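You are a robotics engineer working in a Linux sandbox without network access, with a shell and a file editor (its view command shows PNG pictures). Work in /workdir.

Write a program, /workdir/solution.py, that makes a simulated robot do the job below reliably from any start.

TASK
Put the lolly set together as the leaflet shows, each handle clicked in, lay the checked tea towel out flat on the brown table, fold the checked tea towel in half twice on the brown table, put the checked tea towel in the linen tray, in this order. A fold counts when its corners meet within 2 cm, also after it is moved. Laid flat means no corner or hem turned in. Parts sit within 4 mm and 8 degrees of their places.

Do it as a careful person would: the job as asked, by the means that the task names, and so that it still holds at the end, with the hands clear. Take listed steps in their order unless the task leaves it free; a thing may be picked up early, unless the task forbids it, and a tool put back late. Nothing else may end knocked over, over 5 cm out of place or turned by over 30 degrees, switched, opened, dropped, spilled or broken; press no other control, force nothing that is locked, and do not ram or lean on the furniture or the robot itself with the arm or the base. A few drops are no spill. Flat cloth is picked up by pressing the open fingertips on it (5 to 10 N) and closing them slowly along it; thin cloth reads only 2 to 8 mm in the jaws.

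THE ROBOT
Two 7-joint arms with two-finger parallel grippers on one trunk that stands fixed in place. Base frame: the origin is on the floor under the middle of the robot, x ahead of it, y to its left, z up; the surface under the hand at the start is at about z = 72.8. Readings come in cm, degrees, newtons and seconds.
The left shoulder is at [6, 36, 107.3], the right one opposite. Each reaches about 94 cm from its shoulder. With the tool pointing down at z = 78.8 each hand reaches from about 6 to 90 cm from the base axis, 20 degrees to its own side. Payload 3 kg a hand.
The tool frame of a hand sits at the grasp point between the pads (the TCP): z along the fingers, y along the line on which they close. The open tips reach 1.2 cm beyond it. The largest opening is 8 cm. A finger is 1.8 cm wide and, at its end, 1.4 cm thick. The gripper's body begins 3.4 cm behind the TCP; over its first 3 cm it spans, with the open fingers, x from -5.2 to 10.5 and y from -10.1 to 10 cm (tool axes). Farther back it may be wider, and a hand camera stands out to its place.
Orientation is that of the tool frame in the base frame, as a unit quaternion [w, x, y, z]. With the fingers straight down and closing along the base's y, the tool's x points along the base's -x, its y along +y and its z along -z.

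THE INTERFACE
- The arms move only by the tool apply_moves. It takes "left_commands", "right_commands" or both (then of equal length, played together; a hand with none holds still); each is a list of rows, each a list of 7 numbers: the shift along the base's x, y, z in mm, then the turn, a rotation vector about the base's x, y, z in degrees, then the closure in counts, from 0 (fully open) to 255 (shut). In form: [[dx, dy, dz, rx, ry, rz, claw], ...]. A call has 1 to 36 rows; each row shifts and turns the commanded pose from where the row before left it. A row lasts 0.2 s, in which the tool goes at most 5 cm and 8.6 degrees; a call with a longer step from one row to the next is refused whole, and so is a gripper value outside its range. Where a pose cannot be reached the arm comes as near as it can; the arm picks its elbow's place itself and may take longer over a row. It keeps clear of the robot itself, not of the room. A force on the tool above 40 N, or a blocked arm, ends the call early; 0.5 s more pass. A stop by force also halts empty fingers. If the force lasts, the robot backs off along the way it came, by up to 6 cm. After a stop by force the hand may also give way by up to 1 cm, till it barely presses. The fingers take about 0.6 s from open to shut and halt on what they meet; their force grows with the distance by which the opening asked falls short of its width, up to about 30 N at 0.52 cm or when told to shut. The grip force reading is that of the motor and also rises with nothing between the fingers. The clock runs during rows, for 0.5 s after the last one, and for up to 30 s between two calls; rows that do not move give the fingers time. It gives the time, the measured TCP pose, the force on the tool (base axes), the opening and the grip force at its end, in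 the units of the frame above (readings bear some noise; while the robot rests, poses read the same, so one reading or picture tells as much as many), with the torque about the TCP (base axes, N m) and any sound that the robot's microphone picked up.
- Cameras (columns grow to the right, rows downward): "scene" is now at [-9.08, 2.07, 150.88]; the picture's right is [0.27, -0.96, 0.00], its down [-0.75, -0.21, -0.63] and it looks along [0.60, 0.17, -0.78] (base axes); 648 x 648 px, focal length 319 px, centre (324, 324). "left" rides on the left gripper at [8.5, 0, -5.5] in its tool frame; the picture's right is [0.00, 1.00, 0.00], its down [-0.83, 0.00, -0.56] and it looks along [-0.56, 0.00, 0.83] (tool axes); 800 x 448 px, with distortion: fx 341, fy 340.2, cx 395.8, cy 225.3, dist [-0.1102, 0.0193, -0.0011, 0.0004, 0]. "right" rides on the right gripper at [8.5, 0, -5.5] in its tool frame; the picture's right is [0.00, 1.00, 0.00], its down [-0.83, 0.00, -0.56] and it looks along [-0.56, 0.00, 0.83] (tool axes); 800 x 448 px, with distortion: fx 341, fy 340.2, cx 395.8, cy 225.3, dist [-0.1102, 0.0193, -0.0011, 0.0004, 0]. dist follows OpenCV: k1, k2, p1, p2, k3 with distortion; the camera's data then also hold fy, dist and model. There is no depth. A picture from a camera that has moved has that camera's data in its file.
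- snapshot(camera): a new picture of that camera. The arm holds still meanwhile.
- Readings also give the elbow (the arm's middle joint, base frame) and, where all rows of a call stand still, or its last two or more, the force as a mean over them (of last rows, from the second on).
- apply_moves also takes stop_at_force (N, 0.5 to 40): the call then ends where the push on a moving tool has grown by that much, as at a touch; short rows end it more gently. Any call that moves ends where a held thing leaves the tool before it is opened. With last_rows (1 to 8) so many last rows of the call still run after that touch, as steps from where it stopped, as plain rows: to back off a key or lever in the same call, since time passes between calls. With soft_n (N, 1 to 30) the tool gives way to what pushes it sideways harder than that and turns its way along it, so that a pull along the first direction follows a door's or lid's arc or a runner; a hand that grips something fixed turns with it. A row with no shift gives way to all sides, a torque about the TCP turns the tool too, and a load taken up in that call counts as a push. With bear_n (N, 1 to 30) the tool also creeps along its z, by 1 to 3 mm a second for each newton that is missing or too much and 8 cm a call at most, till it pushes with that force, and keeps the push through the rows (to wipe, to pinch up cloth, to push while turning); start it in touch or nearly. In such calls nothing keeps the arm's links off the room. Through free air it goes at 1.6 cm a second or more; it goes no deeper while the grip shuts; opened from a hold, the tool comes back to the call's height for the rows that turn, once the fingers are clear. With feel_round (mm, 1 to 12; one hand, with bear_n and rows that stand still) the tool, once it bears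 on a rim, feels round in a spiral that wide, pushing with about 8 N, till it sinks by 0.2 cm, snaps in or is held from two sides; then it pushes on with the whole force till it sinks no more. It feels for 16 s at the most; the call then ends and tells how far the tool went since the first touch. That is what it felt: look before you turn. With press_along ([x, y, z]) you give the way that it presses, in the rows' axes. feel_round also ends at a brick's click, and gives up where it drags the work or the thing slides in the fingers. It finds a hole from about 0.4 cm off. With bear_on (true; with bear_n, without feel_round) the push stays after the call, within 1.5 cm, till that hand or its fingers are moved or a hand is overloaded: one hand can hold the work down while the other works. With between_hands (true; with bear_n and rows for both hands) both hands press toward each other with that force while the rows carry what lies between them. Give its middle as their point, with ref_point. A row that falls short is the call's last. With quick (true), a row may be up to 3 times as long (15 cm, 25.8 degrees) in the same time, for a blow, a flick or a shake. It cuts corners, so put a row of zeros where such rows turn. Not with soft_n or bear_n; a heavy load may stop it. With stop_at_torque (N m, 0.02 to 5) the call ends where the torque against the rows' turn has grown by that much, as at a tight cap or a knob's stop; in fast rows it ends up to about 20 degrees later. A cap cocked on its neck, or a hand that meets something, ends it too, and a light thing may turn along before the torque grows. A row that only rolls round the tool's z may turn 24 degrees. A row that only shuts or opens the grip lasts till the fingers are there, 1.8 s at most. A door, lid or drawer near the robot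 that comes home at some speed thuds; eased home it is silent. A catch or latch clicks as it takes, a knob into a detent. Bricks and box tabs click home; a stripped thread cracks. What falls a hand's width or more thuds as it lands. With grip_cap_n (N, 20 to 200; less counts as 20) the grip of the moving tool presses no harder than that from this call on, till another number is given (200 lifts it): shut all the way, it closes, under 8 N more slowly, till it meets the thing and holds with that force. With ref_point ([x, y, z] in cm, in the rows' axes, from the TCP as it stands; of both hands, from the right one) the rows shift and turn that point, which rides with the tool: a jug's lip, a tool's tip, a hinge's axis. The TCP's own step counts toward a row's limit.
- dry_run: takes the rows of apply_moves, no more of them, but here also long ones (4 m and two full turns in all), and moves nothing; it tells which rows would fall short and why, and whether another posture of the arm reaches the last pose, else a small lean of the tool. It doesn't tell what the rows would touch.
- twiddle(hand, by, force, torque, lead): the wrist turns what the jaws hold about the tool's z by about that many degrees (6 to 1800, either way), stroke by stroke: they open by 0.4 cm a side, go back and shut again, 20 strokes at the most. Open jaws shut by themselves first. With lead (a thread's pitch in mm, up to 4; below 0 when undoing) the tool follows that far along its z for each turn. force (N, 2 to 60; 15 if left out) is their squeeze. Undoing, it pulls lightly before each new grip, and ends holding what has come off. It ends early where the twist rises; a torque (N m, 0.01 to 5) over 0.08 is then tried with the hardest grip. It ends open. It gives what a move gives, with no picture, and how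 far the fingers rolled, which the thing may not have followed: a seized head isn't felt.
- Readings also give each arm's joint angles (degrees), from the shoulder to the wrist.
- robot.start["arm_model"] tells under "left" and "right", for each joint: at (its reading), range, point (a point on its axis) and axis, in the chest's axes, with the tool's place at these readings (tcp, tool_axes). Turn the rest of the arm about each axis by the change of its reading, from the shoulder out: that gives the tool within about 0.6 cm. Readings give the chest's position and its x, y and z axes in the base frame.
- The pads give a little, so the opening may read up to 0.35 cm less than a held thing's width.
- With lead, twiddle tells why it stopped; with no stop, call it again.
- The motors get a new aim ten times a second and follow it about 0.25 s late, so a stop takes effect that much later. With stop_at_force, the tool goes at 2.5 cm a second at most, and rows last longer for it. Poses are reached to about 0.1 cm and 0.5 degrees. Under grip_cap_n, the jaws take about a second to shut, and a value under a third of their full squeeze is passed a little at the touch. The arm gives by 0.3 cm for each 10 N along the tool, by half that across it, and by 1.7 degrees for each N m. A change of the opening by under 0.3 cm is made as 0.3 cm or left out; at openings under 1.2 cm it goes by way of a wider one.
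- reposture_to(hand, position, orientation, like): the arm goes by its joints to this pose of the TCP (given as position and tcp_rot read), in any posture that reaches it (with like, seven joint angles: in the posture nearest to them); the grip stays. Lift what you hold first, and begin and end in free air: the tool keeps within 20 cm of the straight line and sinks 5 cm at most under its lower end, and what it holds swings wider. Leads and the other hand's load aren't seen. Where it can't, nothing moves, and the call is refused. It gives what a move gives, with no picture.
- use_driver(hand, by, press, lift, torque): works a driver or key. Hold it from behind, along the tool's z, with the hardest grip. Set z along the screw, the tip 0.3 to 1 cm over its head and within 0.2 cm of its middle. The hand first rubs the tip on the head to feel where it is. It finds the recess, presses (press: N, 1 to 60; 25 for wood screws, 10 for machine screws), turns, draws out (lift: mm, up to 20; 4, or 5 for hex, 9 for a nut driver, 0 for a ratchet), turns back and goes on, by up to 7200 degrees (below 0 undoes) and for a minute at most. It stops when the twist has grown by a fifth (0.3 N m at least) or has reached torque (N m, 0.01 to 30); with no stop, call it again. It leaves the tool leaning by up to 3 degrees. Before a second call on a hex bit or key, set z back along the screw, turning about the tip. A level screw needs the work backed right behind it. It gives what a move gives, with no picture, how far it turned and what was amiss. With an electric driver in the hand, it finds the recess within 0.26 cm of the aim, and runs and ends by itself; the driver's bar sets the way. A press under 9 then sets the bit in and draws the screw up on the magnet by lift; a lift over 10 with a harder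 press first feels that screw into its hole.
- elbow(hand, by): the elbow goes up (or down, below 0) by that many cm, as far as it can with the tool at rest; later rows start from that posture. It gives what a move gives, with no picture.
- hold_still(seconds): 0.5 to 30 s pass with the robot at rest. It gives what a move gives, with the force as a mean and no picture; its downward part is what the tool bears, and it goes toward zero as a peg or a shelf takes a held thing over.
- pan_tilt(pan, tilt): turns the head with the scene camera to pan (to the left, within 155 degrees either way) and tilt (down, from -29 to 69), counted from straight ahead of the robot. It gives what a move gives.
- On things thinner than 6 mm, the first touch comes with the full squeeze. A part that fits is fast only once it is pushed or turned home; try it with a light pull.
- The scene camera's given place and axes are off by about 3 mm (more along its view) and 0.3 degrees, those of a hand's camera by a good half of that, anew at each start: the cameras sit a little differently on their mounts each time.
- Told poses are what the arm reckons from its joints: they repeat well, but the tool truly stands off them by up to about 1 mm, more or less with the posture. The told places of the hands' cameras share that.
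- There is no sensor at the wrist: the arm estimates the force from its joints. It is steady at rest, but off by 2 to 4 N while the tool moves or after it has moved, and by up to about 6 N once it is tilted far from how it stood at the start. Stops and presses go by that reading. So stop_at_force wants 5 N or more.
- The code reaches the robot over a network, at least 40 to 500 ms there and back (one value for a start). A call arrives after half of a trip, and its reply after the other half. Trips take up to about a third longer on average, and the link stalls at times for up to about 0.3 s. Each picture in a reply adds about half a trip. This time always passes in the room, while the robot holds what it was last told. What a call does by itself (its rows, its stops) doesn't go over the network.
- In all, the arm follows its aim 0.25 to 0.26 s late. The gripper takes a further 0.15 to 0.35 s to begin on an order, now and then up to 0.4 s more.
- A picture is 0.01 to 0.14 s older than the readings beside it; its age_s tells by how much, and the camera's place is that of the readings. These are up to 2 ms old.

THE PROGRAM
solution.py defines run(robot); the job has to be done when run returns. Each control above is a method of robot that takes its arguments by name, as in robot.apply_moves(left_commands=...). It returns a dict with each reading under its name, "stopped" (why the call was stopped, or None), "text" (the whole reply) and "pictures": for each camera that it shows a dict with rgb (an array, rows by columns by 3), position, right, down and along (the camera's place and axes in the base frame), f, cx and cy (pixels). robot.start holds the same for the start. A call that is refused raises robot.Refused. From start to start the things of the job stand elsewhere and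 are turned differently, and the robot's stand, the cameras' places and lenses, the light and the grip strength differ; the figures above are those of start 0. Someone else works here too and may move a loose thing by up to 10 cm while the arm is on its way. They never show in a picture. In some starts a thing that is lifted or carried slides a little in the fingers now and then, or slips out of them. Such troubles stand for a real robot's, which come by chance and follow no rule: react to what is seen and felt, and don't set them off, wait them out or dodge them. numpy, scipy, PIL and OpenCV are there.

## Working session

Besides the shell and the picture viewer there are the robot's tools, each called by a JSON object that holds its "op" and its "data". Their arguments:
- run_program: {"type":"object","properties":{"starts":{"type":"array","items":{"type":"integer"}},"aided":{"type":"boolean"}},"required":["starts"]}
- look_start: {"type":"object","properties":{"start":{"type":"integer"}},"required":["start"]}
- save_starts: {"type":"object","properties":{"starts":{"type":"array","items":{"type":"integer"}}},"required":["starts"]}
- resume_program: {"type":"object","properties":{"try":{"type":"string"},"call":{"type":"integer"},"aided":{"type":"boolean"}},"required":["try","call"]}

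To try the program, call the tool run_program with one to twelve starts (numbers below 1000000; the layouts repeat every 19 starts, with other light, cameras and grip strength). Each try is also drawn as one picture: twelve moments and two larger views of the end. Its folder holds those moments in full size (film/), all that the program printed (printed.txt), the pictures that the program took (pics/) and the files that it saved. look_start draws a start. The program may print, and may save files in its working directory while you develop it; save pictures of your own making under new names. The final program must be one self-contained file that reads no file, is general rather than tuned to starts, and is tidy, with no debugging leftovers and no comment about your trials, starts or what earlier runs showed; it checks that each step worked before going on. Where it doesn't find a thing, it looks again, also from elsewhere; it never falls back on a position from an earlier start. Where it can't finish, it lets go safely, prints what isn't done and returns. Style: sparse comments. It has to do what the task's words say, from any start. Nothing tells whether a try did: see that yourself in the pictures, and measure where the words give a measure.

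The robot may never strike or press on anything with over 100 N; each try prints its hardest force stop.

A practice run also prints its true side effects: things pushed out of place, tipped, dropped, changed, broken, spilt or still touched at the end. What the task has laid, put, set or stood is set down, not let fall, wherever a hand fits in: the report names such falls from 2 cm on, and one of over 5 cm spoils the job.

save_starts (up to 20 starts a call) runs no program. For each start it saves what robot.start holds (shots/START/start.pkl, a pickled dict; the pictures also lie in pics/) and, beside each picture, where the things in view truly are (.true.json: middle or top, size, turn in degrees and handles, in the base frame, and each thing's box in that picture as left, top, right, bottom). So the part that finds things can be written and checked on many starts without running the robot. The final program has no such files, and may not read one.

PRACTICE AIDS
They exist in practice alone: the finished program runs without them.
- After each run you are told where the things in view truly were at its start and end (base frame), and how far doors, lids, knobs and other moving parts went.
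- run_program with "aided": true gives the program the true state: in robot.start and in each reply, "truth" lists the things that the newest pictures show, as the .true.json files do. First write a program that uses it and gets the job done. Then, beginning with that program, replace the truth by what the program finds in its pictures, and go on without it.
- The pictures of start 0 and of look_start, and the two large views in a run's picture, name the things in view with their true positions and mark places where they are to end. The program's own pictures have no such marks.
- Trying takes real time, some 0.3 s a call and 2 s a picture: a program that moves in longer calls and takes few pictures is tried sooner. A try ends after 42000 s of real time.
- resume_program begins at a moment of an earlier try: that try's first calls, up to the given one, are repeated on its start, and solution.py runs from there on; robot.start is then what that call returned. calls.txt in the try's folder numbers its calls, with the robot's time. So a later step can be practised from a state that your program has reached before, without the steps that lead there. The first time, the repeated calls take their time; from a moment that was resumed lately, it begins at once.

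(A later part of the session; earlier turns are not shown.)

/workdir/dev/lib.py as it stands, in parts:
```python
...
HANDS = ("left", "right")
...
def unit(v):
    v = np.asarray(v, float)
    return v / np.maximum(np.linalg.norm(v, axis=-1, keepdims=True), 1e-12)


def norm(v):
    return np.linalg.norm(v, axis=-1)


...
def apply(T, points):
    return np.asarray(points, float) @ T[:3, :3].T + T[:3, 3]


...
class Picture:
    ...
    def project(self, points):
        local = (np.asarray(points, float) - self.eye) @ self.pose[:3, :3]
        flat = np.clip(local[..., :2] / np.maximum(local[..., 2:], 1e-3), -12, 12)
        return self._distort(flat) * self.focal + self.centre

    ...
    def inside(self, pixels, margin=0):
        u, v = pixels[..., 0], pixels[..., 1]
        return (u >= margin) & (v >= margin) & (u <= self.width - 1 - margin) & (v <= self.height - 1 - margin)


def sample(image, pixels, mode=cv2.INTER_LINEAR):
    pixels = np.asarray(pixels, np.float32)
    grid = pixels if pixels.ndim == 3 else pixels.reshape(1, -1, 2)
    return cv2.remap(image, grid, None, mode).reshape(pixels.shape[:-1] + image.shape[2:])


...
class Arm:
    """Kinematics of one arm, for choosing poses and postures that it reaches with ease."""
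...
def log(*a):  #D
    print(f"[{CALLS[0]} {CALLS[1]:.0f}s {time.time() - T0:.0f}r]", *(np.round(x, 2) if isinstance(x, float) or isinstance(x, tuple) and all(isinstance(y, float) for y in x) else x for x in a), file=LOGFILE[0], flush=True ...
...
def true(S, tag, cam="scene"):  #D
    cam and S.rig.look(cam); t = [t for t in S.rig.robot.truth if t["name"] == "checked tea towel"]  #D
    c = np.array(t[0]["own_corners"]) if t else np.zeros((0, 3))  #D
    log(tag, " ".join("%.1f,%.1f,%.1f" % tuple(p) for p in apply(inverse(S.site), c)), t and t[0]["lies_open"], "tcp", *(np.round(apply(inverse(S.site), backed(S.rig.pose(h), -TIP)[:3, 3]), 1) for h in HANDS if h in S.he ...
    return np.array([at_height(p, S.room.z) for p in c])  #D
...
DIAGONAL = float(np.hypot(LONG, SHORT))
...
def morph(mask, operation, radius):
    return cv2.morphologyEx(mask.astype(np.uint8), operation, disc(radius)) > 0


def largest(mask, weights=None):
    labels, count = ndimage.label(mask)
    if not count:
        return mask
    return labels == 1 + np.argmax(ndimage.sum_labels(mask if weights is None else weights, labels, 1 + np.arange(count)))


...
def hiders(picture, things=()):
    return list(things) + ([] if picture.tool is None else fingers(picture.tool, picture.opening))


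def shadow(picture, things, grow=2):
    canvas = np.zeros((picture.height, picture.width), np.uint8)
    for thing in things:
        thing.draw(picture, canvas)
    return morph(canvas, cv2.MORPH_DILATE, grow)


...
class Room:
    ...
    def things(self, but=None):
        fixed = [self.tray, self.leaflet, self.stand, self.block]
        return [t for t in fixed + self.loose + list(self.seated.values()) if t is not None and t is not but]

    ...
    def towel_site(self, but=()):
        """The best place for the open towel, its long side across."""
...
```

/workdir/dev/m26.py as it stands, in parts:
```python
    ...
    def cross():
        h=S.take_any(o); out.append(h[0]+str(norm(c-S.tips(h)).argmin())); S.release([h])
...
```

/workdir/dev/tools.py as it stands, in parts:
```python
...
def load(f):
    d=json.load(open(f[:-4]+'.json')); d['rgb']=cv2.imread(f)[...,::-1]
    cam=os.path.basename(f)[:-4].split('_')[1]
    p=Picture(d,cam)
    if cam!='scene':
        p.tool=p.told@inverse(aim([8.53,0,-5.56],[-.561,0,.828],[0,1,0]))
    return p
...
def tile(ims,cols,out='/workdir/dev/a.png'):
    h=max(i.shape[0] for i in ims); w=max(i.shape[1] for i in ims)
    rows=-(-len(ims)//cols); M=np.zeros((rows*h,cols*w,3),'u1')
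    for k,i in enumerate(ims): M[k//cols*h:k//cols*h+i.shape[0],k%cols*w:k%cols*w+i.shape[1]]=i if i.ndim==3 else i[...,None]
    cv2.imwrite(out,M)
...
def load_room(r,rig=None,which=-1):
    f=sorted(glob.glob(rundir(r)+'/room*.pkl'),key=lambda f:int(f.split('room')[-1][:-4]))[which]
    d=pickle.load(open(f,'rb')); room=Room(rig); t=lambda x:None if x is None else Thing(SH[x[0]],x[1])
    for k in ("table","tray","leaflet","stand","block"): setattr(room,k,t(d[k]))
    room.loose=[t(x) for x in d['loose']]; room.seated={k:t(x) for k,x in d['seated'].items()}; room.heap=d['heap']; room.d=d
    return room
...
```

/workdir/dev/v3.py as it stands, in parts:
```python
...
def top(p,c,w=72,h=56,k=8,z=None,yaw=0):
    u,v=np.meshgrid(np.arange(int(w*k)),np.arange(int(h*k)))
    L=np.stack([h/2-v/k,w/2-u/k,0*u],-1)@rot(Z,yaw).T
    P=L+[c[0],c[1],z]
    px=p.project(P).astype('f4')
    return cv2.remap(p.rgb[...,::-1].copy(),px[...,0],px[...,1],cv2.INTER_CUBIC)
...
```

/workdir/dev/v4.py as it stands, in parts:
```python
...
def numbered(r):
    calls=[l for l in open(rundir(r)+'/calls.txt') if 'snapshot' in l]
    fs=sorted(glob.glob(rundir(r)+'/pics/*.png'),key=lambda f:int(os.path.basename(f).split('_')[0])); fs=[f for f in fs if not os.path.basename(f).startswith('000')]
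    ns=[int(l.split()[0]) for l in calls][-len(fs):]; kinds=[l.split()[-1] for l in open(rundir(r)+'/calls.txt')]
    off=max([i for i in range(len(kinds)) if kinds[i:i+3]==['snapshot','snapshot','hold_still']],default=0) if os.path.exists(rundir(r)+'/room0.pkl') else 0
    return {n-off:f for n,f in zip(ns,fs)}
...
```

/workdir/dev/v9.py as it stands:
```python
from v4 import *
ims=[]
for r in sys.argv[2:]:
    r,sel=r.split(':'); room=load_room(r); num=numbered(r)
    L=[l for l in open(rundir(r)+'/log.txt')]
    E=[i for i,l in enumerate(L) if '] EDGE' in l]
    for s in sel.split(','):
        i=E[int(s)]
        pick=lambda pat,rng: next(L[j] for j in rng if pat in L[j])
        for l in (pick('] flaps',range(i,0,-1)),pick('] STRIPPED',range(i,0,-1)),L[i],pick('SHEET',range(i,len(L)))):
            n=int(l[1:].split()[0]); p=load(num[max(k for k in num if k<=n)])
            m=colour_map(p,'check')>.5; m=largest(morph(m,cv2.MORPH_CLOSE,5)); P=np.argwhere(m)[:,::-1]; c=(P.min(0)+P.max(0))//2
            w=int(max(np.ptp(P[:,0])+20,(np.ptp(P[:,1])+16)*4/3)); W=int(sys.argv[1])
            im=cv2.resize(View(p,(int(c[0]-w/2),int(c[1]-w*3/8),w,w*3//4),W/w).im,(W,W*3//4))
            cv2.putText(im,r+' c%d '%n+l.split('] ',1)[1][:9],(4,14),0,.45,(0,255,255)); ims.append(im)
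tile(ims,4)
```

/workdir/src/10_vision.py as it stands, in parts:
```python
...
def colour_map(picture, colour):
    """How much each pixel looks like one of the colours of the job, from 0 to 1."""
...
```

```bash
cd /workdir; grep -h -B22 "TROUBLE a hand did not" runs/111_start34/log.txt | grep -E "joint angles|out of reach|_position|\] " | cut -c1-190; echo; grep -h "  elbow" runs/11[0-4]_start*/log.txt | cut -c1-130 | head -8; echo; for s in 21 27; do grep -B8 -A6 "TROUBLE the .* arm finds no way" runs/114_start$s/log.txt | grep "^\[" | cut -c1-200; cat runs/114_start$s/printed.txt; done; sed -n '790,812p' runs/114_start21/calls.txt | tr '\n' ';'
```

```text
left_position: [46.62, 3.15, 95.44]
left_joint angles: [-18.0, 1.1, 53.8, 144.0, -52.2, 14.2, -18.8]
right_position: [41.9, -17.42, 95.62]
right_joint angles: [28.3, -18.5, -1.3, 162.3, -54.3, 22.8, -1.8]
[599 1558s 3415r] TROUBLE a hand did not get to its goal -14.1,-16.2,22.9 -13.5,-17.0,22.2 -13.6,-16.3,22.3 -14.1,-15.9,23.1 0.08 tcp [-10.3   5.9  20.4] [-12.6 -15.1  20.6]

[6 1105s 7r]   elbow right [-2.7   8.15  2.88] [-1.08  2.89  0.37] [0.07 0.4 ]
[33 66s 96r]   elbow right [-3.44  8.97  2.32] [-1.49  3.47  0.48] [0.04 0.44]
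[115 224s 312r]   elbow left [ -3.86 -14.51   5.81] [-1.01 -2.85  0.32] [0.1  0.42]
[173 343s 439r]   elbow right [-5.63 11.18  4.36] [-2.06  3.38  0.65] [0.06 0.35]
[201 398s 507r]   elbow right [  3.16 -12.58   6.79] [ 0.6  -2.91  0.76] [0.07 0.39]
[209 417s 529r]   elbow right [-6.13 12.81  5.57] [-1.89  3.3   0.49] [0.09 0.06]
[269 532s 676r]   elbow right [-2.57  7.29  7.56] [-0.47  0.98  0.6 ] [0.06 0.26]
[279 551s 707r]   elbow right [-2.91  9.4   2.9 ] [-0.77  2.09  0.32] [0.09 0.35]

[768 1854s 4691r] corner right [-19.28  22.05] -22 angle 81 off 1.4 | 14.9,-24.9,0.1 -20.1,-24.0,0.2 -19.5,21.9,2.0 9.6,4.0,0.2 0.82 tcp
[770 1858s 4694r]   elbow right [-8.3   5.45  2.21] [-4.42  2.77  0.58] [0.1  0.24]
[775 1874s 4733r] pinch right w [6.2] touch [0.01] lean [(0, 180)] [0.31]
[777 1881s 4757r] hang 50.3 | 8.0,13.4,11.5 4.7,21.1,23.7 -1.6,11.0,68.8 -0.1,15.6,38.3 0.08 tcp [-0.  13.3 66.4]
[783 1895s 4815r] corner left [13.    9.71] -123 angle 74 off 0.1 | 11.8,9.8,0.1 -8.5,-1.8,0.6 -2.2,-29.6,30.1 1.3,-15.9,1.7 0.29 tcp [ -0.  -28.6  27.6]
[788 1907s 4861r]    SPIKE stopped in row 11 (left hand): the force on the tool passed its limit at 40 N (t
[790 1910s 4873r] pinch left w [4.8] touch [0.06] lean [(0, 0)] [0.29]
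[792 1920s 4908r] stretch 42 57.44 0.72 False
[798 1929s 4941r] TROUBLE the right arm finds no way to its goal -28.0,27.4,35.1 -16.1,6.5,14.6 2.7,-30.0,38.5 -9.6,-9.8,13.8 0.16 tcp [-28.   27.1  35. ] [  4.6 -28.6  36.1]
[802 1934s 4956r] clock: 1934.2
Not done: the towel, as a hand did not get to its goal.
[551 1244s 3005r] TROUBLE the hands cannot get at the towel 8.4,29.3,1.5 -21.1,24.9,0.1 -19.8,-23.8,0.5 14.9,-20.6,1.2 0.92 tcp
[553 1249s 3008r] END 8.5,29.7,1.5 -21.0,24.9,0.1 -18.9,-23.8,0.5 15.7,-20.0,1.2 [6.01, 6.01]
[557 1256s 3016r] corner left [-19.48 -23.84] 49 angle 87 off 0.3 | 8.4,29.3,1.5 -21.1,24.9,0.1 -19.8,-23.8,0.5 14.9,-20.6,1.2 0.92 tcp
[559 1260s 3019r]   elbow left [-7.63 -4.49  1.81] [-3.5  -1.94  0.38] [0.06 0.53]
[564 1273s 3044r] pinch left w [6.] touch [0.07] lean [(0, 180)] [0.24]
[566 1280s 3070r] hang 56.7 | 1.3,-20.8,8.7 -3.4,-13.4,19.3 -0.7,-11.8,66.9 -2.0,-9.7,38.4 0.08 tcp [ -0.  -12.9  66. ]
[570 1292s 3108r] corner right [-3.64 -6.85] 67 angle 63 off 0.6 | -3.1,-7.1,0.9 -5.5,10.0,0.1 -1.3,29.7,34.5 -0.1,27.8,5.8 0.2 tcp [ 0.  29.2 33.9]
[576 1317s 3187r] pinch right w [3.8] touch [0.] lean [(0, 0)] [0.26]
[582 1326s 3225r] TROUBLE the left arm finds no way to its goal 13.5,-24.3,39.6 10.6,-12.6,8.0 11.6,23.1,39.2 10.8,3.1,15.5 0.23 tcp [12.7 22.5 38.4] [ 13.  -22.5  36.4]
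[585 1329s 3233r] clock: 1329.1
Not done: the towel, as a hand did not get to its goal.
790 1910.3 s apply_moves;791 1915.8 s apply_moves;792 1920.1 s apply_moves;793 1924.9 s apply_moves;794 1925.9 s apply_moves;795 1926.9 s apply_moves;796 1929.2 s reposture_to;797 1929.4 s snapshot;798 1931.1 s apply_moves;799 1932.2 s apply_moves;800 1933.2 s apply_moves;801 1934.2 s apply_moves;802 1935.6 s apply_moves;803 1936.5 s apply_moves;804 1937.5 s apply_moves;805 1938.5 s apply_moves;806 1939.8 s apply_moves;807 1941.3 s apply_moves;808 1942.3 s apply_moves;809 1944.0 s apply_moves;810 1946.0 s apply_moves;811 1947.1 s apply_moves;812 1947.9 s apply_moves;
```

```bash
cd /workdir/dev; grep -h "hang 31" ../runs/114_start{20,21,25,37}/log.txt | cut -c1-150 | head -12; python3 v9.py 300 114_start49:0,1,2 114_start21:2
```

```text
[676 1560s 3551r] hang 31.2 | -1.5,-8.6,28.8 -0.2,-4.5,48.9 -0.9,-4.6,48.7 1.0,-14.1,31.0 0.09 tcp [ 0.1 -6.2 66.3]
[862 2057s 4884r] hang 31.2 | -2.7,-12.0,26.5 1.0,-3.7,48.1 -2.1,-2.9,45.2 -2.9,-11.8,26.6 0.09 tcp [ 0.  -6.1 66.3]
[879 2104s 5016r] hang 31.2 | -0.4,20.2,67.0 1.4,19.4,41.1 -3.7,21.7,37.0 -0.3,20.9,67.0 0.1 tcp [ 0.  21.8 66.7]
[896 2156s 5179r] hang 31.2 | -2.0,-13.2,27.5 1.3,-4.1,48.7 -4.1,-4.2,46.1 -1.2,-12.5,27.4 0.08 tcp [ 0.  -6.1 66.3]
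[968 2368s 5914r] hang 31.2 | -0.6,-17.2,57.3 -1.0,-15.7,58.1 2.7,-5.6,46.0 -3.4,-6.4,51.4 0.09 tcp [ 0.  -6.2 66.2]
[465 1032s 2275r] hang 31.2 | -0.9,-4.1,35.6 0.0,-14.1,66.7 -0.1,-13.8,66.6 -3.6,-16.7,37.1 0.11 tcp [  0.  -14.5  66.7]
[482 1081s 2483r] hang 31.2 | -2.4,10.8,46.8 4.9,14.9,28.1 5.9,17.7,28.5 -3.7,10.2,47.1 0.09 tcp [ 0.  13.3 66.6]
[641 1519s 3648r] hang 31.2 | 0.1,-9.7,35.4 -0.2,-14.1,66.9 -0.2,-14.3,66.8 -1.5,-9.8,36.5 0.11 tcp [ -0.1 -14.6  66.7]
[658 1573s 3849r] hang 31.2 | 3.4,11.5,45.2 1.1,18.6,28.0 0.6,20.6,28.2 2.6,9.6,47.4 0.09 tcp [ 0.  13.3 66.7]
[367 727s 1142r] hang 31.2 | -1.5,8.2,65.3 -6.1,9.3,46.2 5.7,11.8,21.9 -8.0,13.4,32.5 0.08 tcp [ 0.   6.  67.1]
[384 782s 1458r] hang 31.2 | -2.1,-27.2,14.8 -2.1,-21.1,22.3 0.2,-23.0,65.2 -1.9,-28.2,44.8 0.08 tcp [  0.  -22.   66.2]
[695 1570s 3772r] hang 31.2 | -4.5,-29.2,13.4 8.3,-17.0,23.4 -2.7,-19.2,68.4 -1.6,-21.9,42.4 0.09 tcp [ -0.1 -22.   65.7]
```

View /workdir/dev/a.png

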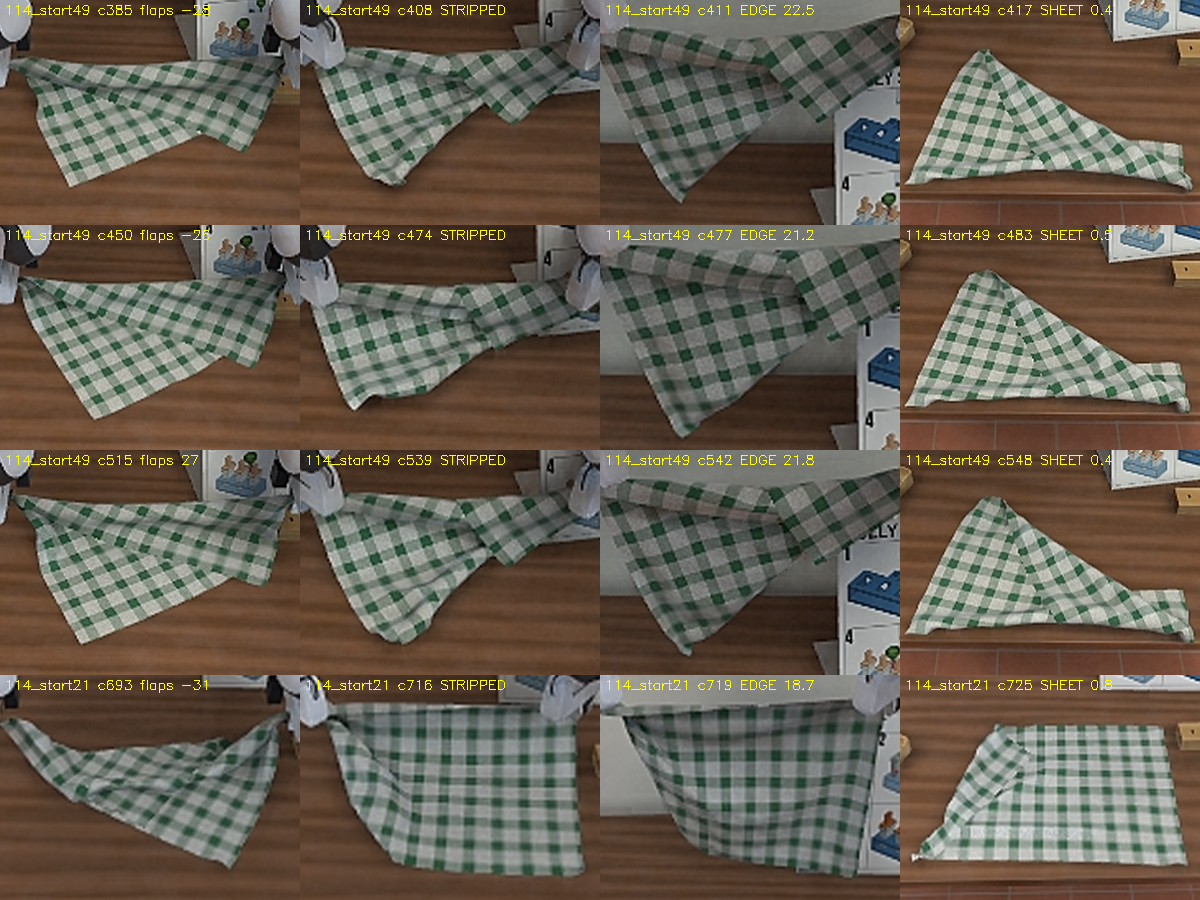

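```bash
cd /workdir; for s in 21 27; do tail -22 runs/114_start$s/log.txt | grep -E "joint angles|reach|_position|rot|force:|stop" | grep -v finger | cut -c1-200; echo; done; grep -B22 "TROUBLE a hand did not" runs/114_start{32,36}/log.txt -h | grep -vE "chest|head|elbow|torque|finger|clock|width" | cut -c1-200 | grep -v "^\["; sed -n '862,871p' runs/114_start32/calls.txt | tr '\n' ';';  sed -n '909,916p' runs/114_start36/calls.txt | tr '\n' ';'; sed -n '574,583p' runs/114_start27/calls.txt | tr '\n' ';'
```

```text
left_position: [59.23, 9.01, 92.26]
left_tcp_rot: [0.01, 0.66, 0.751, 0.001]
left_wrist_force: [0.0, 0.1, 0.4]
left_joint angles: [22.5, 18.5, 4.5, 117.4, -1.7, 43.0, -54.6]
right_position: [42.02, -50.0, 120.92]
right_tcp_rot: [0.175, 0.001, 0.984, -0.001]
right_wrist_force: [0.4, -0.6, -1.5]
right_joint angles: [-23.6, -43.1, -0.8, 142.9, 8.5, 61.9, -27.0]
stops so far: 2, the hardest at 40 N

left_tcp_rot: [0.07, -0.679, 0.708, -0.179]
left_wrist_force: [-0.9, -0.8, 0.3]
left_joint angles: [40.1, 38.4, -17.8, 89.0, -161.8, -32.7, -77.8]
right_position: [63.72, -21.41, 86.43]
right_tcp_rot: [0.01, -0.646, 0.763, -0.003]
right_wrist_force: [0.7, -1.0, -1.8]
right_joint angles: [3.2, 25.0, 11.1, 118.4, -7.6, 36.1, -61.2]
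right hand out of reach, approached as far as the arm can: row 1
stops so far: 1, the hardest at 40 N

left_position: [30.82, 32.25, 109.44]
left_tcp_rot: [0.0, 0.667, 0.745, -0.001]
left_wrist_force: [-0.8, -2.4, 0.5]
left_joint angles: [9.1, -59.1, -0.8, 162.0, -0.5, 77.2, -74.8]
right_position: [65.23, -12.09, 105.74]
right_tcp_rot: [0.158, 0.956, -0.243, -0.037]
right_wrist_force: [-2.6, -0.7, -0.2]
right_joint angles: [-14.5, 40.3, 58.0, 79.0, -40.1, 96.8, -107.8]
stops so far: 2, the hardest at 40 N
stopped (left hand): the held thing left the tool; the commanded pose is now the measured one
--
left_position: [65.36, 43.89, 113.74]
left_tcp_rot: [-0.005, 0.314, 0.949, 0.002]
left_wrist_force: [-0.7, 3.4, -2.3]
left_joint angles: [-5.3, 7.0, -2.2, 99.7, -0.2, 73.6, -44.1]
right_position: [83.48, -2.61, 109.71]
right_tcp_rot: [-0.036, 0.945, 0.244, 0.214]
right_wrist_force: [1.5, -2.1, -0.4]
right_joint angles: [21.3, 45.7, 3.5, 54.7, -2.7, 54.6, -184.6]
stops so far: 2, the hardest at 40 N
862 1991.7 s apply_moves;863 1997.1 s apply_moves;864 2001.7 s apply_moves;865 2003.3 s apply_moves;866 2004.2 s apply_moves;867 2005.1 s apply_moves;868 2007.5 s reposture_to;869 2011.3 s reposture_to;870 2011.4 s snapshot;871 2012.8 s apply_moves;909 2282.9 s apply_moves;910 2284.0 s apply_moves;911 2285.2 s apply_moves;912 2287.4 s reposture_to;913 2292.3 s reposture_to;914 2292.4 s snapshot;915 2294.1 s apply_moves;916 2300.2 s apply_moves;574 1301.2 s apply_moves;575 1315.6 s apply_moves;576 1316.6 s apply_moves;577 1323.1 s apply_moves;578 1324.8 s apply_moves;579 1325.6 s apply_moves;580 1326.4 s apply_moves;581 1326.5 s snapshot;582 1327.5 s apply_moves;583 1328.3 s apply_moves;
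```

```bash
cd /workdir; python3 - <<'E'
import json,glob
f=glob.glob('shots/0/pics/*scene*.true.json')[0]
d=json.load(open(f)); d=d if isinstance(d,list) else d.get('things',d)
print([t for t in d if 'towel' in t['name']])
E
grep -h -E "FOLD1|at rim|\] down|let go|PACKET" runs/114_start{26,47}/log.txt runs/111_start{31,34}/log.txt runs/11[23]_start*/log.txt | sed 's/\[[0-9.]*, [0-9.]*\]$//; s/ [0-9]*s [0-9]*r//' | cut -c1-200
```

```text
[804] FOLD1 [-0.11  1.03 -0.32] [0.34 0.54] | 15.7,-18.9,0.1 -18.0,-9.8,1.8 -19.1,-8.8,0.1 14.2,-15.6,0.1 03:3.6(-1.5,3.3,0.0) 12:2.3(-1.1,1.0,-1.7) 
[815] at rim 9.9,-10.7,0.1 -24.8,-8.7,1.6 -26.1,-8.0,-0.3 7.8,-7.8,0.1 03:3.5(-2.1,2.9,0.0) 12:2.4(-1.2,0.7,-1.9) 
[845] down -20.3,-9.4,0.5 -18.2,-9.6,3.6 -18.5,-8.9,4.1 -19.0,-7.1,1.3 max 4.1 
[847] let go -20.3,-9.4,0.5 -18.2,-9.6,3.6 -18.5,-8.9,4.1 -19.0,-7.1,1.3 max 4.1 
[849] PACKET [18.29 18.03] 26.3 | -20.4,-9.3,0.4 -19.1,-9.6,2.3 -20.4,-8.9,1.7 -19.7,-7.6,1.4 max 2.3 
[860] at rim -25.7,-8.6,-0.2 -24.5,-8.9,2.0 -25.9,-8.1,0.6 -25.4,-7.3,0.7 max 2.5 
[896] down -5.4,27.6,4.2 -4.2,27.8,4.5 -5.5,28.0,4.8 -5.5,28.8,4.2 max 1.7 
[898] let go -5.4,27.6,4.2 -4.2,27.8,4.5 -5.5,28.0,4.8 -5.5,28.8,4.2 max 1.7 
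[900] PACKET [16.56 15.94] 26.5 | -7.5,27.3,1.1 -6.7,27.2,2.8 -7.7,27.4,1.5 -7.5,28.4,1.4 max 2.0 
[764] FOLD1 [ 0.21  0.64 -0.06] [0.25 1.08] | -18.8,-3.6,0.3 -0.5,26.4,0.0 1.5,26.1,0.4 -17.5,-4.3,0.0 03:1.5(1.3,-0.7,-0.3) 12:2.1(2.0,-0.3,0.4) 
[775] at rim -25.4,10.6,-1.5 9.3,12.7,0.1 9.9,11.3,0.3 -25.0,9.1,-1.7 03:1.6(0.4,-1.5,-0.2) 12:1.5(0.6,-1.4,0.2) 
[805] down -16.0,10.2,5.2 -17.2,11.6,0.0 -17.9,10.3,0.4 -16.2,8.6,4.6 max 5.6 
[807] let go -16.0,10.2,5.2 -17.2,11.6,0.0 -17.9,10.3,0.4 -16.2,8.6,4.6 max 5.6 
[809] PACKET [19.1  18.78] 26.3 | -18.6,10.8,1.3 -17.2,11.6,0.0 -17.9,10.3,0.1 -19.0,9.3,0.9 max 3.1 
[820] at rim -24.5,10.4,0.9 -23.0,11.1,-0.1 -23.8,9.8,0.0 -24.8,8.9,0.5 max 2.9 
[855] down -1.8,34.4,4.8 -1.5,35.3,2.8 -1.5,33.9,3.6 -1.7,32.8,4.8 max 3.2 
[857] let go -1.8,34.4,4.8 -1.5,35.3,2.8 -1.5,33.9,3.6 -1.7,32.8,4.8 max 3.2 
[859] PACKET [17.26 17.59] 26.3 | -4.7,34.2,1.4 -2.8,35.2,0.6 -3.5,34.0,0.8 -4.9,32.5,1.3 max 3.5 
[492] FOLD1 -18.4,-9.6,0.7 16.0,-18.6,0.3 16.9,-17.8,0.0 -17.9,-9.5,0.3 03:0.6(0.5,0.1,-0.3) 12:1.2(0.9,0.8,-0.3) 
[503] at rim -24.7,-9.6,-0.7 10.8,-10.1,0.3 11.4,-9.0,0.0 -24.2,-9.3,-0.7 03:0.5(0.5,0.3,0.0) 12:1.2(0.6,1.0,-0.3) 
[526] down -16.2,-10.9,4.5 -17.7,-11.3,0.0 -18.6,-10.2,0.2 -15.9,-10.9,3.8 max 4.9 
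[528] let go -16.2,-10.9,4.5 -17.7,-11.3,0.0 -18.6,-10.2,0.2 -15.9,-10.9,3.8 max 4.9 
[530] PACKET [18.84 19.03] 26.4 | -17.8,-11.4,1.0 -17.7,-11.3,0.0 -18.6,-10.2,0.2 -17.7,-11.2,0.5 max 1.6 
[541] at rim -24.0,-9.8,1.0 -23.8,-9.7,-0.5 -24.7,-8.6,-0.2 -24.0,-9.5,0.7 max 1.7 
[571] down -6.7,28.1,4.7 -6.8,28.0,4.0 -7.2,29.3,4.8 -6.7,28.3,4.2 max 1.5 
[573] let go -6.7,28.1,4.7 -6.8,28.0,4.0 -7.2,29.3,4.8 -6.7,28.3,4.2 max 1.5 
[575] PACKET [17.19 16.92] 26.6 | -9.4,27.3,1.5 -8.7,27.4,0.7 -9.9,28.4,0.8 -9.4,27.5,1.0 max 1.7 
[525] FOLD1 11.4,-19.9,0.2 -21.9,-7.8,0.2 -22.1,-7.1,0.1 11.5,-19.4,0.1 03:0.5(0.0,0.5,-0.1) 12:0.8(-0.3,0.8,-0.1) 
[536] at rim 5.7,-21.4,0.3 -29.2,-15.7,0.2 -29.6,-15.0,-0.7 5.7,-21.0,0.1 03:0.5(0.0,0.4,-0.2) 12:1.2(-0.4,0.6,-0.9) 
[559] down -24.2,-18.0,0.0 -20.9,-18.4,3.8 -21.1,-17.7,3.9 -24.3,-17.7,0.2 max 5.0 
[561] let go -24.2,-18.0,0.0 -20.9,-18.4,3.8 -21.1,-17.7,3.9 -24.3,-17.7,0.2 max 5.0 
[563] PACKET [18.8  18.94] 27.0 | -24.2,-18.0,0.0 -22.7,-18.6,0.6 -23.1,-17.8,0.5 -24.4,-17.7,0.2 max 2.0 
[574] at rim -29.3,-15.0,-1.0 -28.1,-15.6,0.7 -28.5,-14.9,0.6 -29.5,-14.7,-0.8 max 2.3 Traceback (most recent call last):
  File "<stdin>", line 2, in <module>
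IndexError: list index out of range
```

```bash
cd /workdir/dev; cat > t20.py <<'E'
import re,glob,sys,numpy as np
P=lambda s,n:np.array([[float(v) for v in t.split(',')] for t in re.findall(r'(?<![\(\d,.-])'+','.join([r'-?\d+\.\d']*n)+r'(?![,\d\)])',s)])
f1=lambda a:' '.join('%4.1f'%x for x in a)
for run in sys.argv[1:]:
 for f in sorted(glob.glob(f'/workdir/runs/{run}_start*/log.txt')):
    prev=None; cur=None
    for l in open(f):
        w=l.split('] ',1)[1].split() if '] ' in l else ['']
        if not w: continue
        if w[0]=='TROUBLE': prev=cur=None
        if w[0]=='IRON': cur=dict(b=prev) if w[1]=='1' and prev is not None else None; prev=None
        if cur is not None and w[0]=='pinch': cur['o']=[float(x) for x in l.rsplit('[',1)[1].strip(']\n').split(',')]; cur['lean']=re.findall(r'\((\d+), ',l)
        if cur is not None and w[0]=='DOWN':
            T=P(l.split('tcp')[0],3); H=np.array([float(x) for x in re.findall(r'-?\d+\.\d*',l.split('tcp')[1])]).reshape(2,3)
            cur['down']=[(T[np.argmin(np.linalg.norm(T-h,axis=1))]-h)*[1,s,1] for h,s in zip(H,(1,-1))]; cur['l2']=re.findall(r'\[(\d+), (\d+)\]',l)[0]
        if w[0]=='measured':
            M=P(l.split('sides')[0],2); T=P(l.split('|')[1].split('tcp')[0],3)
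            if len(T)<4: continue
            T=T[[np.argmin(np.linalg.norm(T[:,:2]-m,axis=1)) for m in M]]
            prev=[(np.linalg.norm(t[:2]-m),t[2]) for t,m in zip(T,M)]
            if cur and 'down' in cur and max(cur['b'][0][0],cur['b'][1][0])<1.35:
                print(f[14:17],f[23:-8],l.split()[0][1:],*[f"| {f1(cur['b'][k])} o{cur['o'][k]:.2f} L{cur['lean'][k]:>2}/{cur['l2'][k]:>2} dn {f1(cur['down'][k])} > {f1(prev[k])}" for k in (0,1)],'len %.1f'%np.linalg.norm(T[0,:2]-T[1,:2]))
            cur=None
E
python3 t20.py 111 114
```

```text
111 24 452 |  0.9  1.0 o0.30 L 1/ 0 dn  1.2  1.6 -0.2 >  0.3  0.5 |  0.8  0.5 o0.30 L 1/ 0 dn  1.8  1.9 -0.1 >  0.7  0.2 len 50.6
111 24 652 |  0.4  0.3 o0.26 L 1/ 0 dn  1.6  1.6 -0.2 >  0.0  0.4 |  0.2  0.6 o0.26 L 1/ 0 dn  1.7  1.9 -0.2 >  0.9  0.3 len 50.4
111 33 501 |  0.1  0.0 o0.29 L 1/12 dn  1.8  1.6 -0.3 >  0.4  0.0 |  0.3  0.1 o0.25 L 1/ 0 dn  1.8  1.8 -0.2 >  1.7  0.0 len 48.2
111 33 561 |  0.4  0.0 o0.31 L12/12 dn  1.8  1.6 -0.4 >  0.5  0.0 |  0.4  0.0 o0.23 L 1/ 0 dn  1.5  1.8 -0.2 >  0.6  0.0 len 50.5
111 34 503 |  0.2  0.0 o0.25 L 1/ 0 dn  1.5  1.9 -0.2 >  0.4  0.0 |  0.1  0.0 o0.25 L 1/12 dn  1.8  1.7 -0.5 >  0.6  0.0 len 50.8
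111 49 420 |  0.2  0.0 o0.24 L 1/ 0 dn  1.2  1.9 -0.2 >  0.4  0.0 |  0.7  0.0 o0.25 L 1/ 0 dn -2.7  0.2 -0.2 >  4.0  0.0 len 48.5
114 20 616 |  0.7  0.5 o0.27 L 1/ 0 dn  1.5  1.9 -0.1 >  0.4  0.5 |  0.1  0.1 o0.27 L 1/ 0 dn  1.5  1.6 -0.1 >  0.9  0.1 len 51.4
114 21 428 |  0.7  0.1 o0.26 L 1/ 0 dn  1.3  1.7 -0.2 >  0.1  0.1 |  0.4  0.1 o0.27 L 1/ 0 dn  1.6  1.8 -0.4 >  0.7  0.1 len 49.9
114 21 586 |  0.4  0.1 o0.26 L 1/ 0 dn  1.2  1.7 -0.2 >  0.3  0.1 |  0.8  1.2 o0.26 L 1/ 0 dn  1.5  1.8 -0.1 >  0.4  1.0 len 51.0
114 23 437 |  0.2  0.2 o0.30 L 1/ 0 dn  1.6  1.8 -0.2 >  0.3  0.0 |  0.2  0.0 o0.30 L 1/12 dn  1.4  1.8 -0.4 >  1.0  0.0 len 49.4
114 23 620 |  0.3  0.1 o0.30 L 1/ 0 dn -0.2  0.1 -0.2 >  0.2  0.2 |  0.3  0.0 o0.25 L 1/12 dn  1.6  1.7 -0.6 >  0.8  0.0 len 50.5
114 25 808 |  0.2  0.0 o0.29 L 1/ 0 dn  1.6  1.9 -0.3 >  0.4  0.0 |  0.4  0.0 o0.25 L 1/12 dn  1.6  1.7 -0.5 >  0.7  0.1 len 50.6
114 26 763 |  1.3  1.4 o0.25 L 1/12 dn  1.1  1.7  0.0 >  1.7  1.6 |  0.8  0.1 o0.23 L 1/ 0 dn  2.0  3.4  0.5 >  0.6  0.1 len 50.2
114 27 461 |  0.5  0.1 o0.26 L 1/ 0 dn  1.5  1.8 -0.2 >  0.7  0.1 |  0.4  0.5 o0.54 L 1/12 dn  1.3  1.3 -0.5 >  0.1  0.6 len 49.0
114 32 746 |  0.6  1.1 o0.27 L 1/ 0 dn  1.7  1.8 -0.2 >  1.0  1.1 |  0.3 -0.0 o0.23 L 1/12 dn  0.5 -1.0 -0.5 >  3.5 -0.0 len 44.3
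114 36 541 |  0.3  0.1 o0.26 L 1/ 0 dn  1.2  1.8 -0.1 >  0.4  0.1 |  0.4  0.1 o0.26 L 1/12 dn -0.1  0.1 -0.3 >  1.9  0.1 len 50.1
114 38 616 |  0.6  0.1 o0.24 L 1/ 0 dn  1.8  1.8 -0.2 >  1.1  0.2 |  0.5  0.1 o0.28 L 1/24 dn  2.3  3.3 -0.4 >  0.5  0.1 len 49.9
114 38 812 |  1.2  1.2 o0.28 L 1/ 0 dn  1.9  1.8 -0.1 >  1.2  1.1 |  0.5  0.8 o0.24 L 1/ 0 dn  1.3  1.7 -0.1 >  0.1  0.5 len 50.9
114 47 395 |  0.3  0.0 o0.29 L 1/ 0 dn  1.7  1.9 -0.3 >  0.1  0.0 |  0.1  0.0 o0.29 L 1/ 0 dn  1.5 -0.3 -0.4 >  3.2  0.0 len 47.8
114 47 742 |  0.7  0.0 o0.29 L 1/ 0 dn  1.4  1.7 -0.3 >  0.4  0.0 |  0.4  0.4 o0.29 L 1/ 0 dn  1.7  1.8 -0.3 >  0.1  0.4 len 51.3
```

```bash
cd /workdir/dev; sed -e "s/w\[0\]=='DOWN'/w[0]=='HUNG'/; s/; cur\['l2'\]=.*$/; cur['l2']='  '/" t20.py > /tmp/t.py; python3 /tmp/t.py 111 114 | sed 's/o0[^d]*dn//g' | cut -c1-100; python3 v4.py 4 330 HUNG 114_start47:0 114_start32:4 2>&1 | tail -1; sed -n 1,50p ../src/12_models.py | grep -n -A12 "def fingers"; grep -n -A10 "^def fingers" ../src/*.py | cut -c1-170
```

```text
111 24 452 |  0.9  1.0   1.1  1.1 -1.5 >  0.3  0.5 |  0.8  0.5   1.7  0.3 -2.0 >  0.7  0.2 len 50.6
111 24 652 |  0.4  0.3   1.6  1.2 -1.5 >  0.0  0.4 |  0.2  0.6   1.8  0.9 -1.8 >  0.9  0.3 len 50.4
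111 33 501 |  0.1  0.0   1.7  1.2 -1.6 >  0.4  0.0 |  0.3  0.1   1.7  0.9 -1.8 >  1.7  0.0 len 48.2
111 33 561 |  0.4  0.0   1.6  0.7 -2.0 >  0.5  0.0 |  0.4  0.0   1.4  0.6 -1.9 >  0.6  0.0 len 50.5
111 34 503 |  0.2  0.0   1.4  0.3 -1.9 >  0.4  0.0 |  0.1  0.0   1.7  0.5 -1.9 >  0.6  0.0 len 50.8
111 49 420 |  0.2  0.0   1.4  0.4 -2.0 >  0.4  0.0 |  0.7  0.0   1.0  2.2 -2.9 >  4.0  0.0 len 48.5
114 20 616 |  0.7  0.5   1.7  0.7 -1.8 >  0.4  0.5 |  0.1  0.1   1.5 -0.2 -1.9 >  0.9  0.1 len 51.4
114 21 428 |  0.7  0.1   1.4  1.4 -1.3 >  0.1  0.1 |  0.4  0.1   1.8  0.2 -1.8 >  0.7  0.1 len 49.9
114 21 586 |  0.4  0.1   1.3  0.5 -1.9 >  0.3  0.1 |  0.8  1.2   1.3  1.1 -1.5 >  0.4  1.0 len 51.0
114 23 437 |  0.2  0.2   1.6  0.1 -2.1 >  0.3  0.0 |  0.2  0.0   1.5  0.5 -2.0 >  1.0  0.0 len 49.4
114 23 620 |  0.3  0.1   1.6  1.0 -1.8 >  0.2  0.2 |  0.3  0.0   1.6  0.6 -2.0 >  0.8  0.0 len 50.5
114 25 808 |  0.2  0.0   1.0 -0.2 -2.4 >  0.4  0.0 |  0.4  0.0   1.5  1.6 -1.2 >  0.7  0.1 len 50.6
114 26 763 |  1.3  1.4   0.8  1.6 -0.5 >  1.7  1.6 |  0.8  0.1   1.9  2.2 -3.0 >  0.6  0.1 len 50.2
114 27 461 |  0.5  0.1   1.7  1.4 -1.5 >  0.7  0.1 |  0.4  0.5   1.0  0.9 -1.5 >  0.1  0.6 len 49.0
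114 32 746 |  0.6  1.1   1.3  1.2 -1.6 >  1.0  1.1 |  0.3 -0.0   1.2  1.0 -1.7 >  3.5 -0.0 len 44.3
114 36 541 |  0.3  0.1   1.3  1.2 -1.4 >  0.4  0.1 |  0.4  0.1   1.2  0.3 -1.9 >  1.9  0.1 len 50.1
114 38 616 |  0.6  0.1   1.8  1.2 -1.5 >  1.1  0.2 |  0.5  0.1   2.0  1.1 -3.3 >  0.5  0.1 len 49.9
114 38 812 |  1.2  1.2   1.6  1.4 -1.4 >  1.2  1.1 |  0.5  0.8   1.4  0.9 -1.6 >  0.1  0.5 len 50.9
114 47 395 |  0.3  0.0   1.6  0.0 -2.1 >  0.1  0.0 |  0.1  0.0   2.0  2.0 -3.2 >  3.2  0.0 len 47.8
114 47 742 |  0.7  0.0   1.4  0.0 -2.0 >  0.4  0.0 |  0.4  0.4   1.6  1.4 -1.3 >  0.1  0.4 len 51.3
../src/12_models.py:60:def fingers(tool, opening, shape=FINGER):
../src/12_models.py-61-    return [Thing(shape, tool @ frame(R=rot(Z, turn)) @ frame(opening / 2 * Y)) for turn in (0, 180)]
../src/12_models.py-62-
../src/12_models.py-63-
../src/12_models.py-64-def hand_parts(tool, opening):
../src/12_models.py-65-    return fingers(tool, opening) + [Thing(GRIPPER, tool)]
../src/12_models.py-66-
../src/12_models.py-67-
../src/12_models.py-68-def clearance(parts, points, enough=3.0):
../src/12_models.py-69-    """Distance between solids and a cloud of points, up to `enough`."""
../src/12_models.py-70-    for part in parts:
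```

```bash
cd /workdir/dev; sed -n '/^def colour_map/,/^# ---/p' ../src/10_vision.py | head -26; cat > t21.py <<'E'
import sys; sys.argv=['x']
from v4 import *
P=lambda s,n:np.array([[float(v) for v in t.split(',')] for t in re.findall(r'(?<![\(\d,.-])'+','.join([r'-?\d+\.\d']*n)+r'(?![,\d\)])',s)])
res=[]; ims=[]
for f in sorted(glob.glob('/workdir/runs/11[14]_start*/log.txt')):
    r=f[14:-8]; num=None
    for l in open(f):
        if '] hang' not in l: continue
        T=P(l.split('|')[1].split('tcp')[0],3)
        if len(T)<4: continue
        if num is None:
            num=numbered(r); room=load_room(r)
            room.rig=type("R",(),dict(arms={h:Arm(room.d["start"],h) for h in HANDS},mounts=room.d["mounts"])); site=room.towel_site()
        n=int(l[1:].split()[0]); picture=load(num[n]); top=apply(site,[float(x) for x in re.findall(r'-?\d+\.\d*',l.split('tcp')[1])])
        drops=np.arange(0,DIAGONAL,0.5)
        pixels=picture.project(top-drops[:,None,None]*Z+np.arange(-12,12.1,0.5)[:,None]*unit(np.cross(top-picture.eye,Z)))
        free=picture.inside(pixels,2)&(sample(shadow(picture,hiders(picture,room.things(room.tray)),3).astype(np.uint8),pixels,cv2.INTER_NEAREST)==0)
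        stripes=(sample(colour_map(picture,"check"),pixels)>0.5)&free
        m=largest(morph(stripes,cv2.MORPH_DILATE,5),stripes+1e-6)&stripes
        e=drops[m.any(1)].max(initial=0)
        res.append((top[2]-site[2,3]-T[:,2].min(),float(l.split('hang')[1].split()[0]),e,r,n))
        if abs(e-res[-1][0])>8 and len(ims)<12:
            im=cv2.resize(picture.rgb[...,::-1],(280,280)); cv2.putText(im,'%.0f %.0f %.0f'%res[-1][:3],(4,14),0,.5,(0,255,255)); ims.append(im)
R=np.array([x[:3] for x in res]); print(len(R)); 
for k in (1,2): print(np.percentile(R[:,k]-R[:,0],[0,3,10,25,50,75,90,97,100]).round(1))
ims and tile(ims,6)
E
python3 t21.py
```

```text
def colour_map(picture, colour):
    """How much each pixel looks like one of the colours of the job, from 0 to 1."""
    if colour not in picture.cache:
        a, b, light = tints(cv2.GaussianBlur(picture.rgb, (0, 0), 0.6))
        a0, b0, light0 = tints(backdrop(picture.rgb))
        da, db, lighter = a - a0, b - b0, np.log((light + 6) / (light0 + 6))
        grey = ramp((a + b) / (a0 + b0), 0.62, 0.36) * ramp(light, 25, 45)
        deep = ramp(da + db + 0.4 * np.maximum(lighter, 0), 0.28, 0.5) * ramp(da, 0.02, 0.1) * ramp(light, 30, 55)
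        washed_out = ramp(lighter, 0.19, 0.29) * ramp(da - 0.35 * db, -0.075, -0.04) * ramp(light, 150, 180)
        glaring = ramp(light, 235, 250) * ramp(lighter, 0.08, 0.15) * ramp(b, 0.03, 0.07)
        top, floor = background(picture)
        picture.cache.update(
            orange=np.max([deep * ramp(db - da - 0.25 * floor, -0.33, -0.26), washed_out * ramp(db - da, -0.08, -0.01),
                           glaring * top], 0),
            blue=ramp(a + b, -0.2, -0.45) * ramp(b, 0.0, -0.12),
            green=ramp(a, 0.05, -0.2) * ramp(b + 0.5 * a, 0.2, 0.4),
            pale=grey * ramp(a + b, -0.6, -0.35) * ramp(b - a, 0.3, 0.18),
            check=ramp(b - a, 0.12, 0.2) * ramp(a, -0.04, -0.09) * ramp(b + a, 0.25, 0.15) * ramp(b, -0.06, -0.01),
            cloth=grey * ramp(b, -0.2, -0.12) * ramp(b, 0.5, 0.4),
            wood=ramp(db - da, 0.07, 0.13) * ramp(da, 0.12, 0.05) * ramp(db, -0.06, -0.01) * ramp(da, -0.35, -0.25),
            brown=brownness(a, b),
            black=ramp(light / np.median(light[-150:, 250:-250]), 0.7, 0.45))
    return picture.cache[colour]


# ---------------------------------------------------------------- shapesTraceback (most recent call last):
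  File "/workdir/dev/t21.py", line 14, in <module>
    n=int(l[1:].split()[0]); picture=load(num[n]); top=apply(site,[float(x) for x in re.findall(r'-?\d+\.\d*',l.split('tcp')[1])])
                                          ~~~^^^
KeyError: 695
```

View /workdir/dev/a.png

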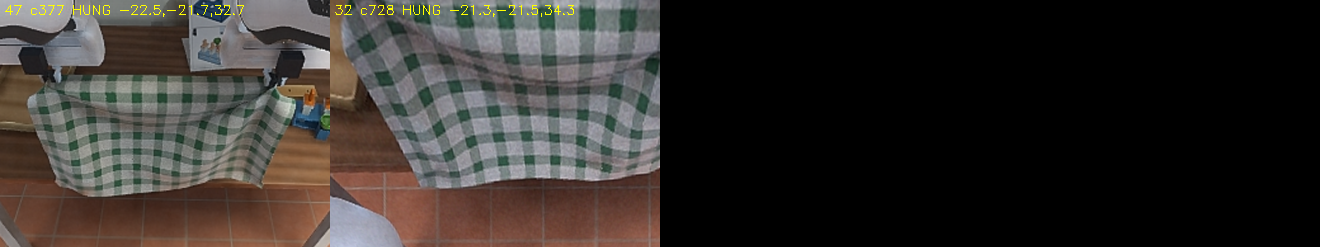

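```bash
cd /workdir/dev; sed -i 's/picture=load(num\[n\])/picture=load(num[max(k for k in num if k<=n)])/' t21.py; python3 t21.py
```

```text
137
[-25.9 -24.9 -20.5  -6.5  -1.8   2.3   5.5  29.9  62.3]
[-37.8 -36.5 -33.7 -15.6  -4.7  -0.2   3.2   7.5  18.9]
```

View /workdir/dev/a.png

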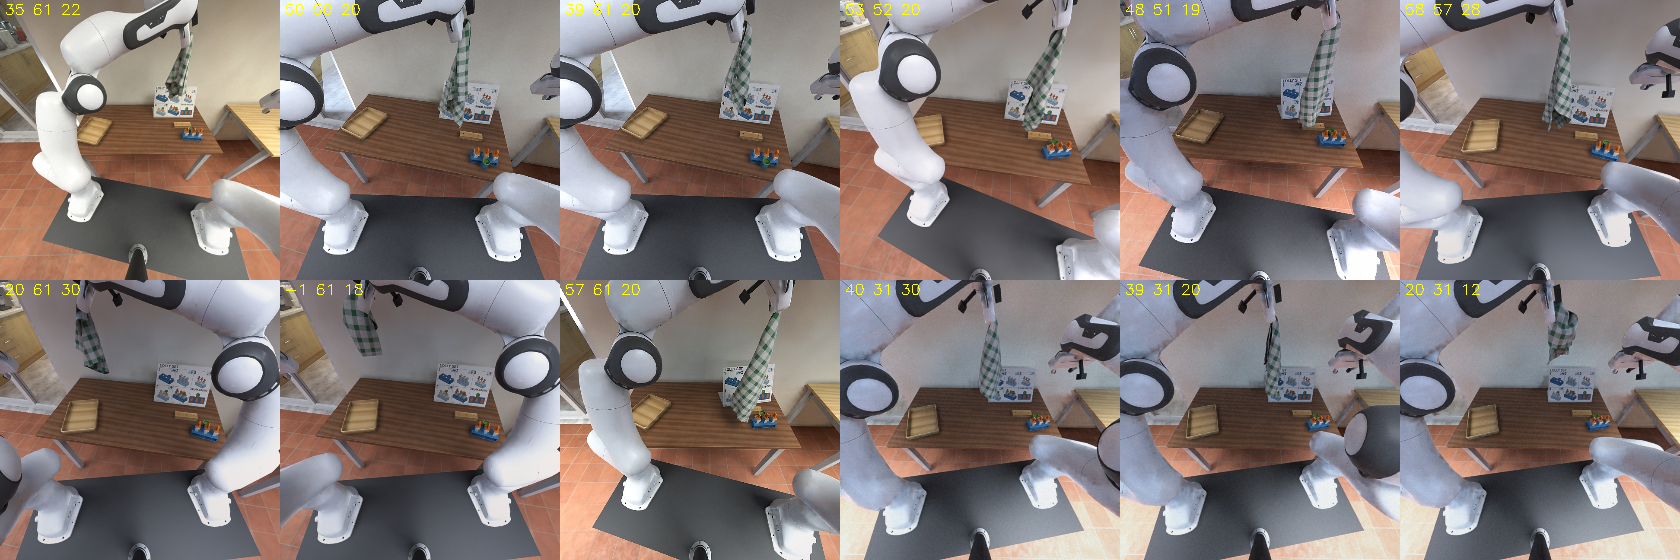

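```bash
cd /workdir/dev; sed -i 's/^        free=.*/        free=picture.inside(pixels,2)/' t21.py; for d in 3 4 5; do sed "s/MORPH_DILATE,5/MORPH_DILATE,$d/" t21.py > t22.py; python3 t22.py | tail -1; done
```

```text
[-30.1 -16.6 -10.   -6.5  -3.1   0.9   3.9   8.9  18.9]
[-21.6 -10.9  -7.7  -5.6  -1.7   1.8   4.8   8.9  18.9]
[-21.6  -8.7  -7.4  -5.5  -1.7   1.8   4.8   8.9  18.9]
```

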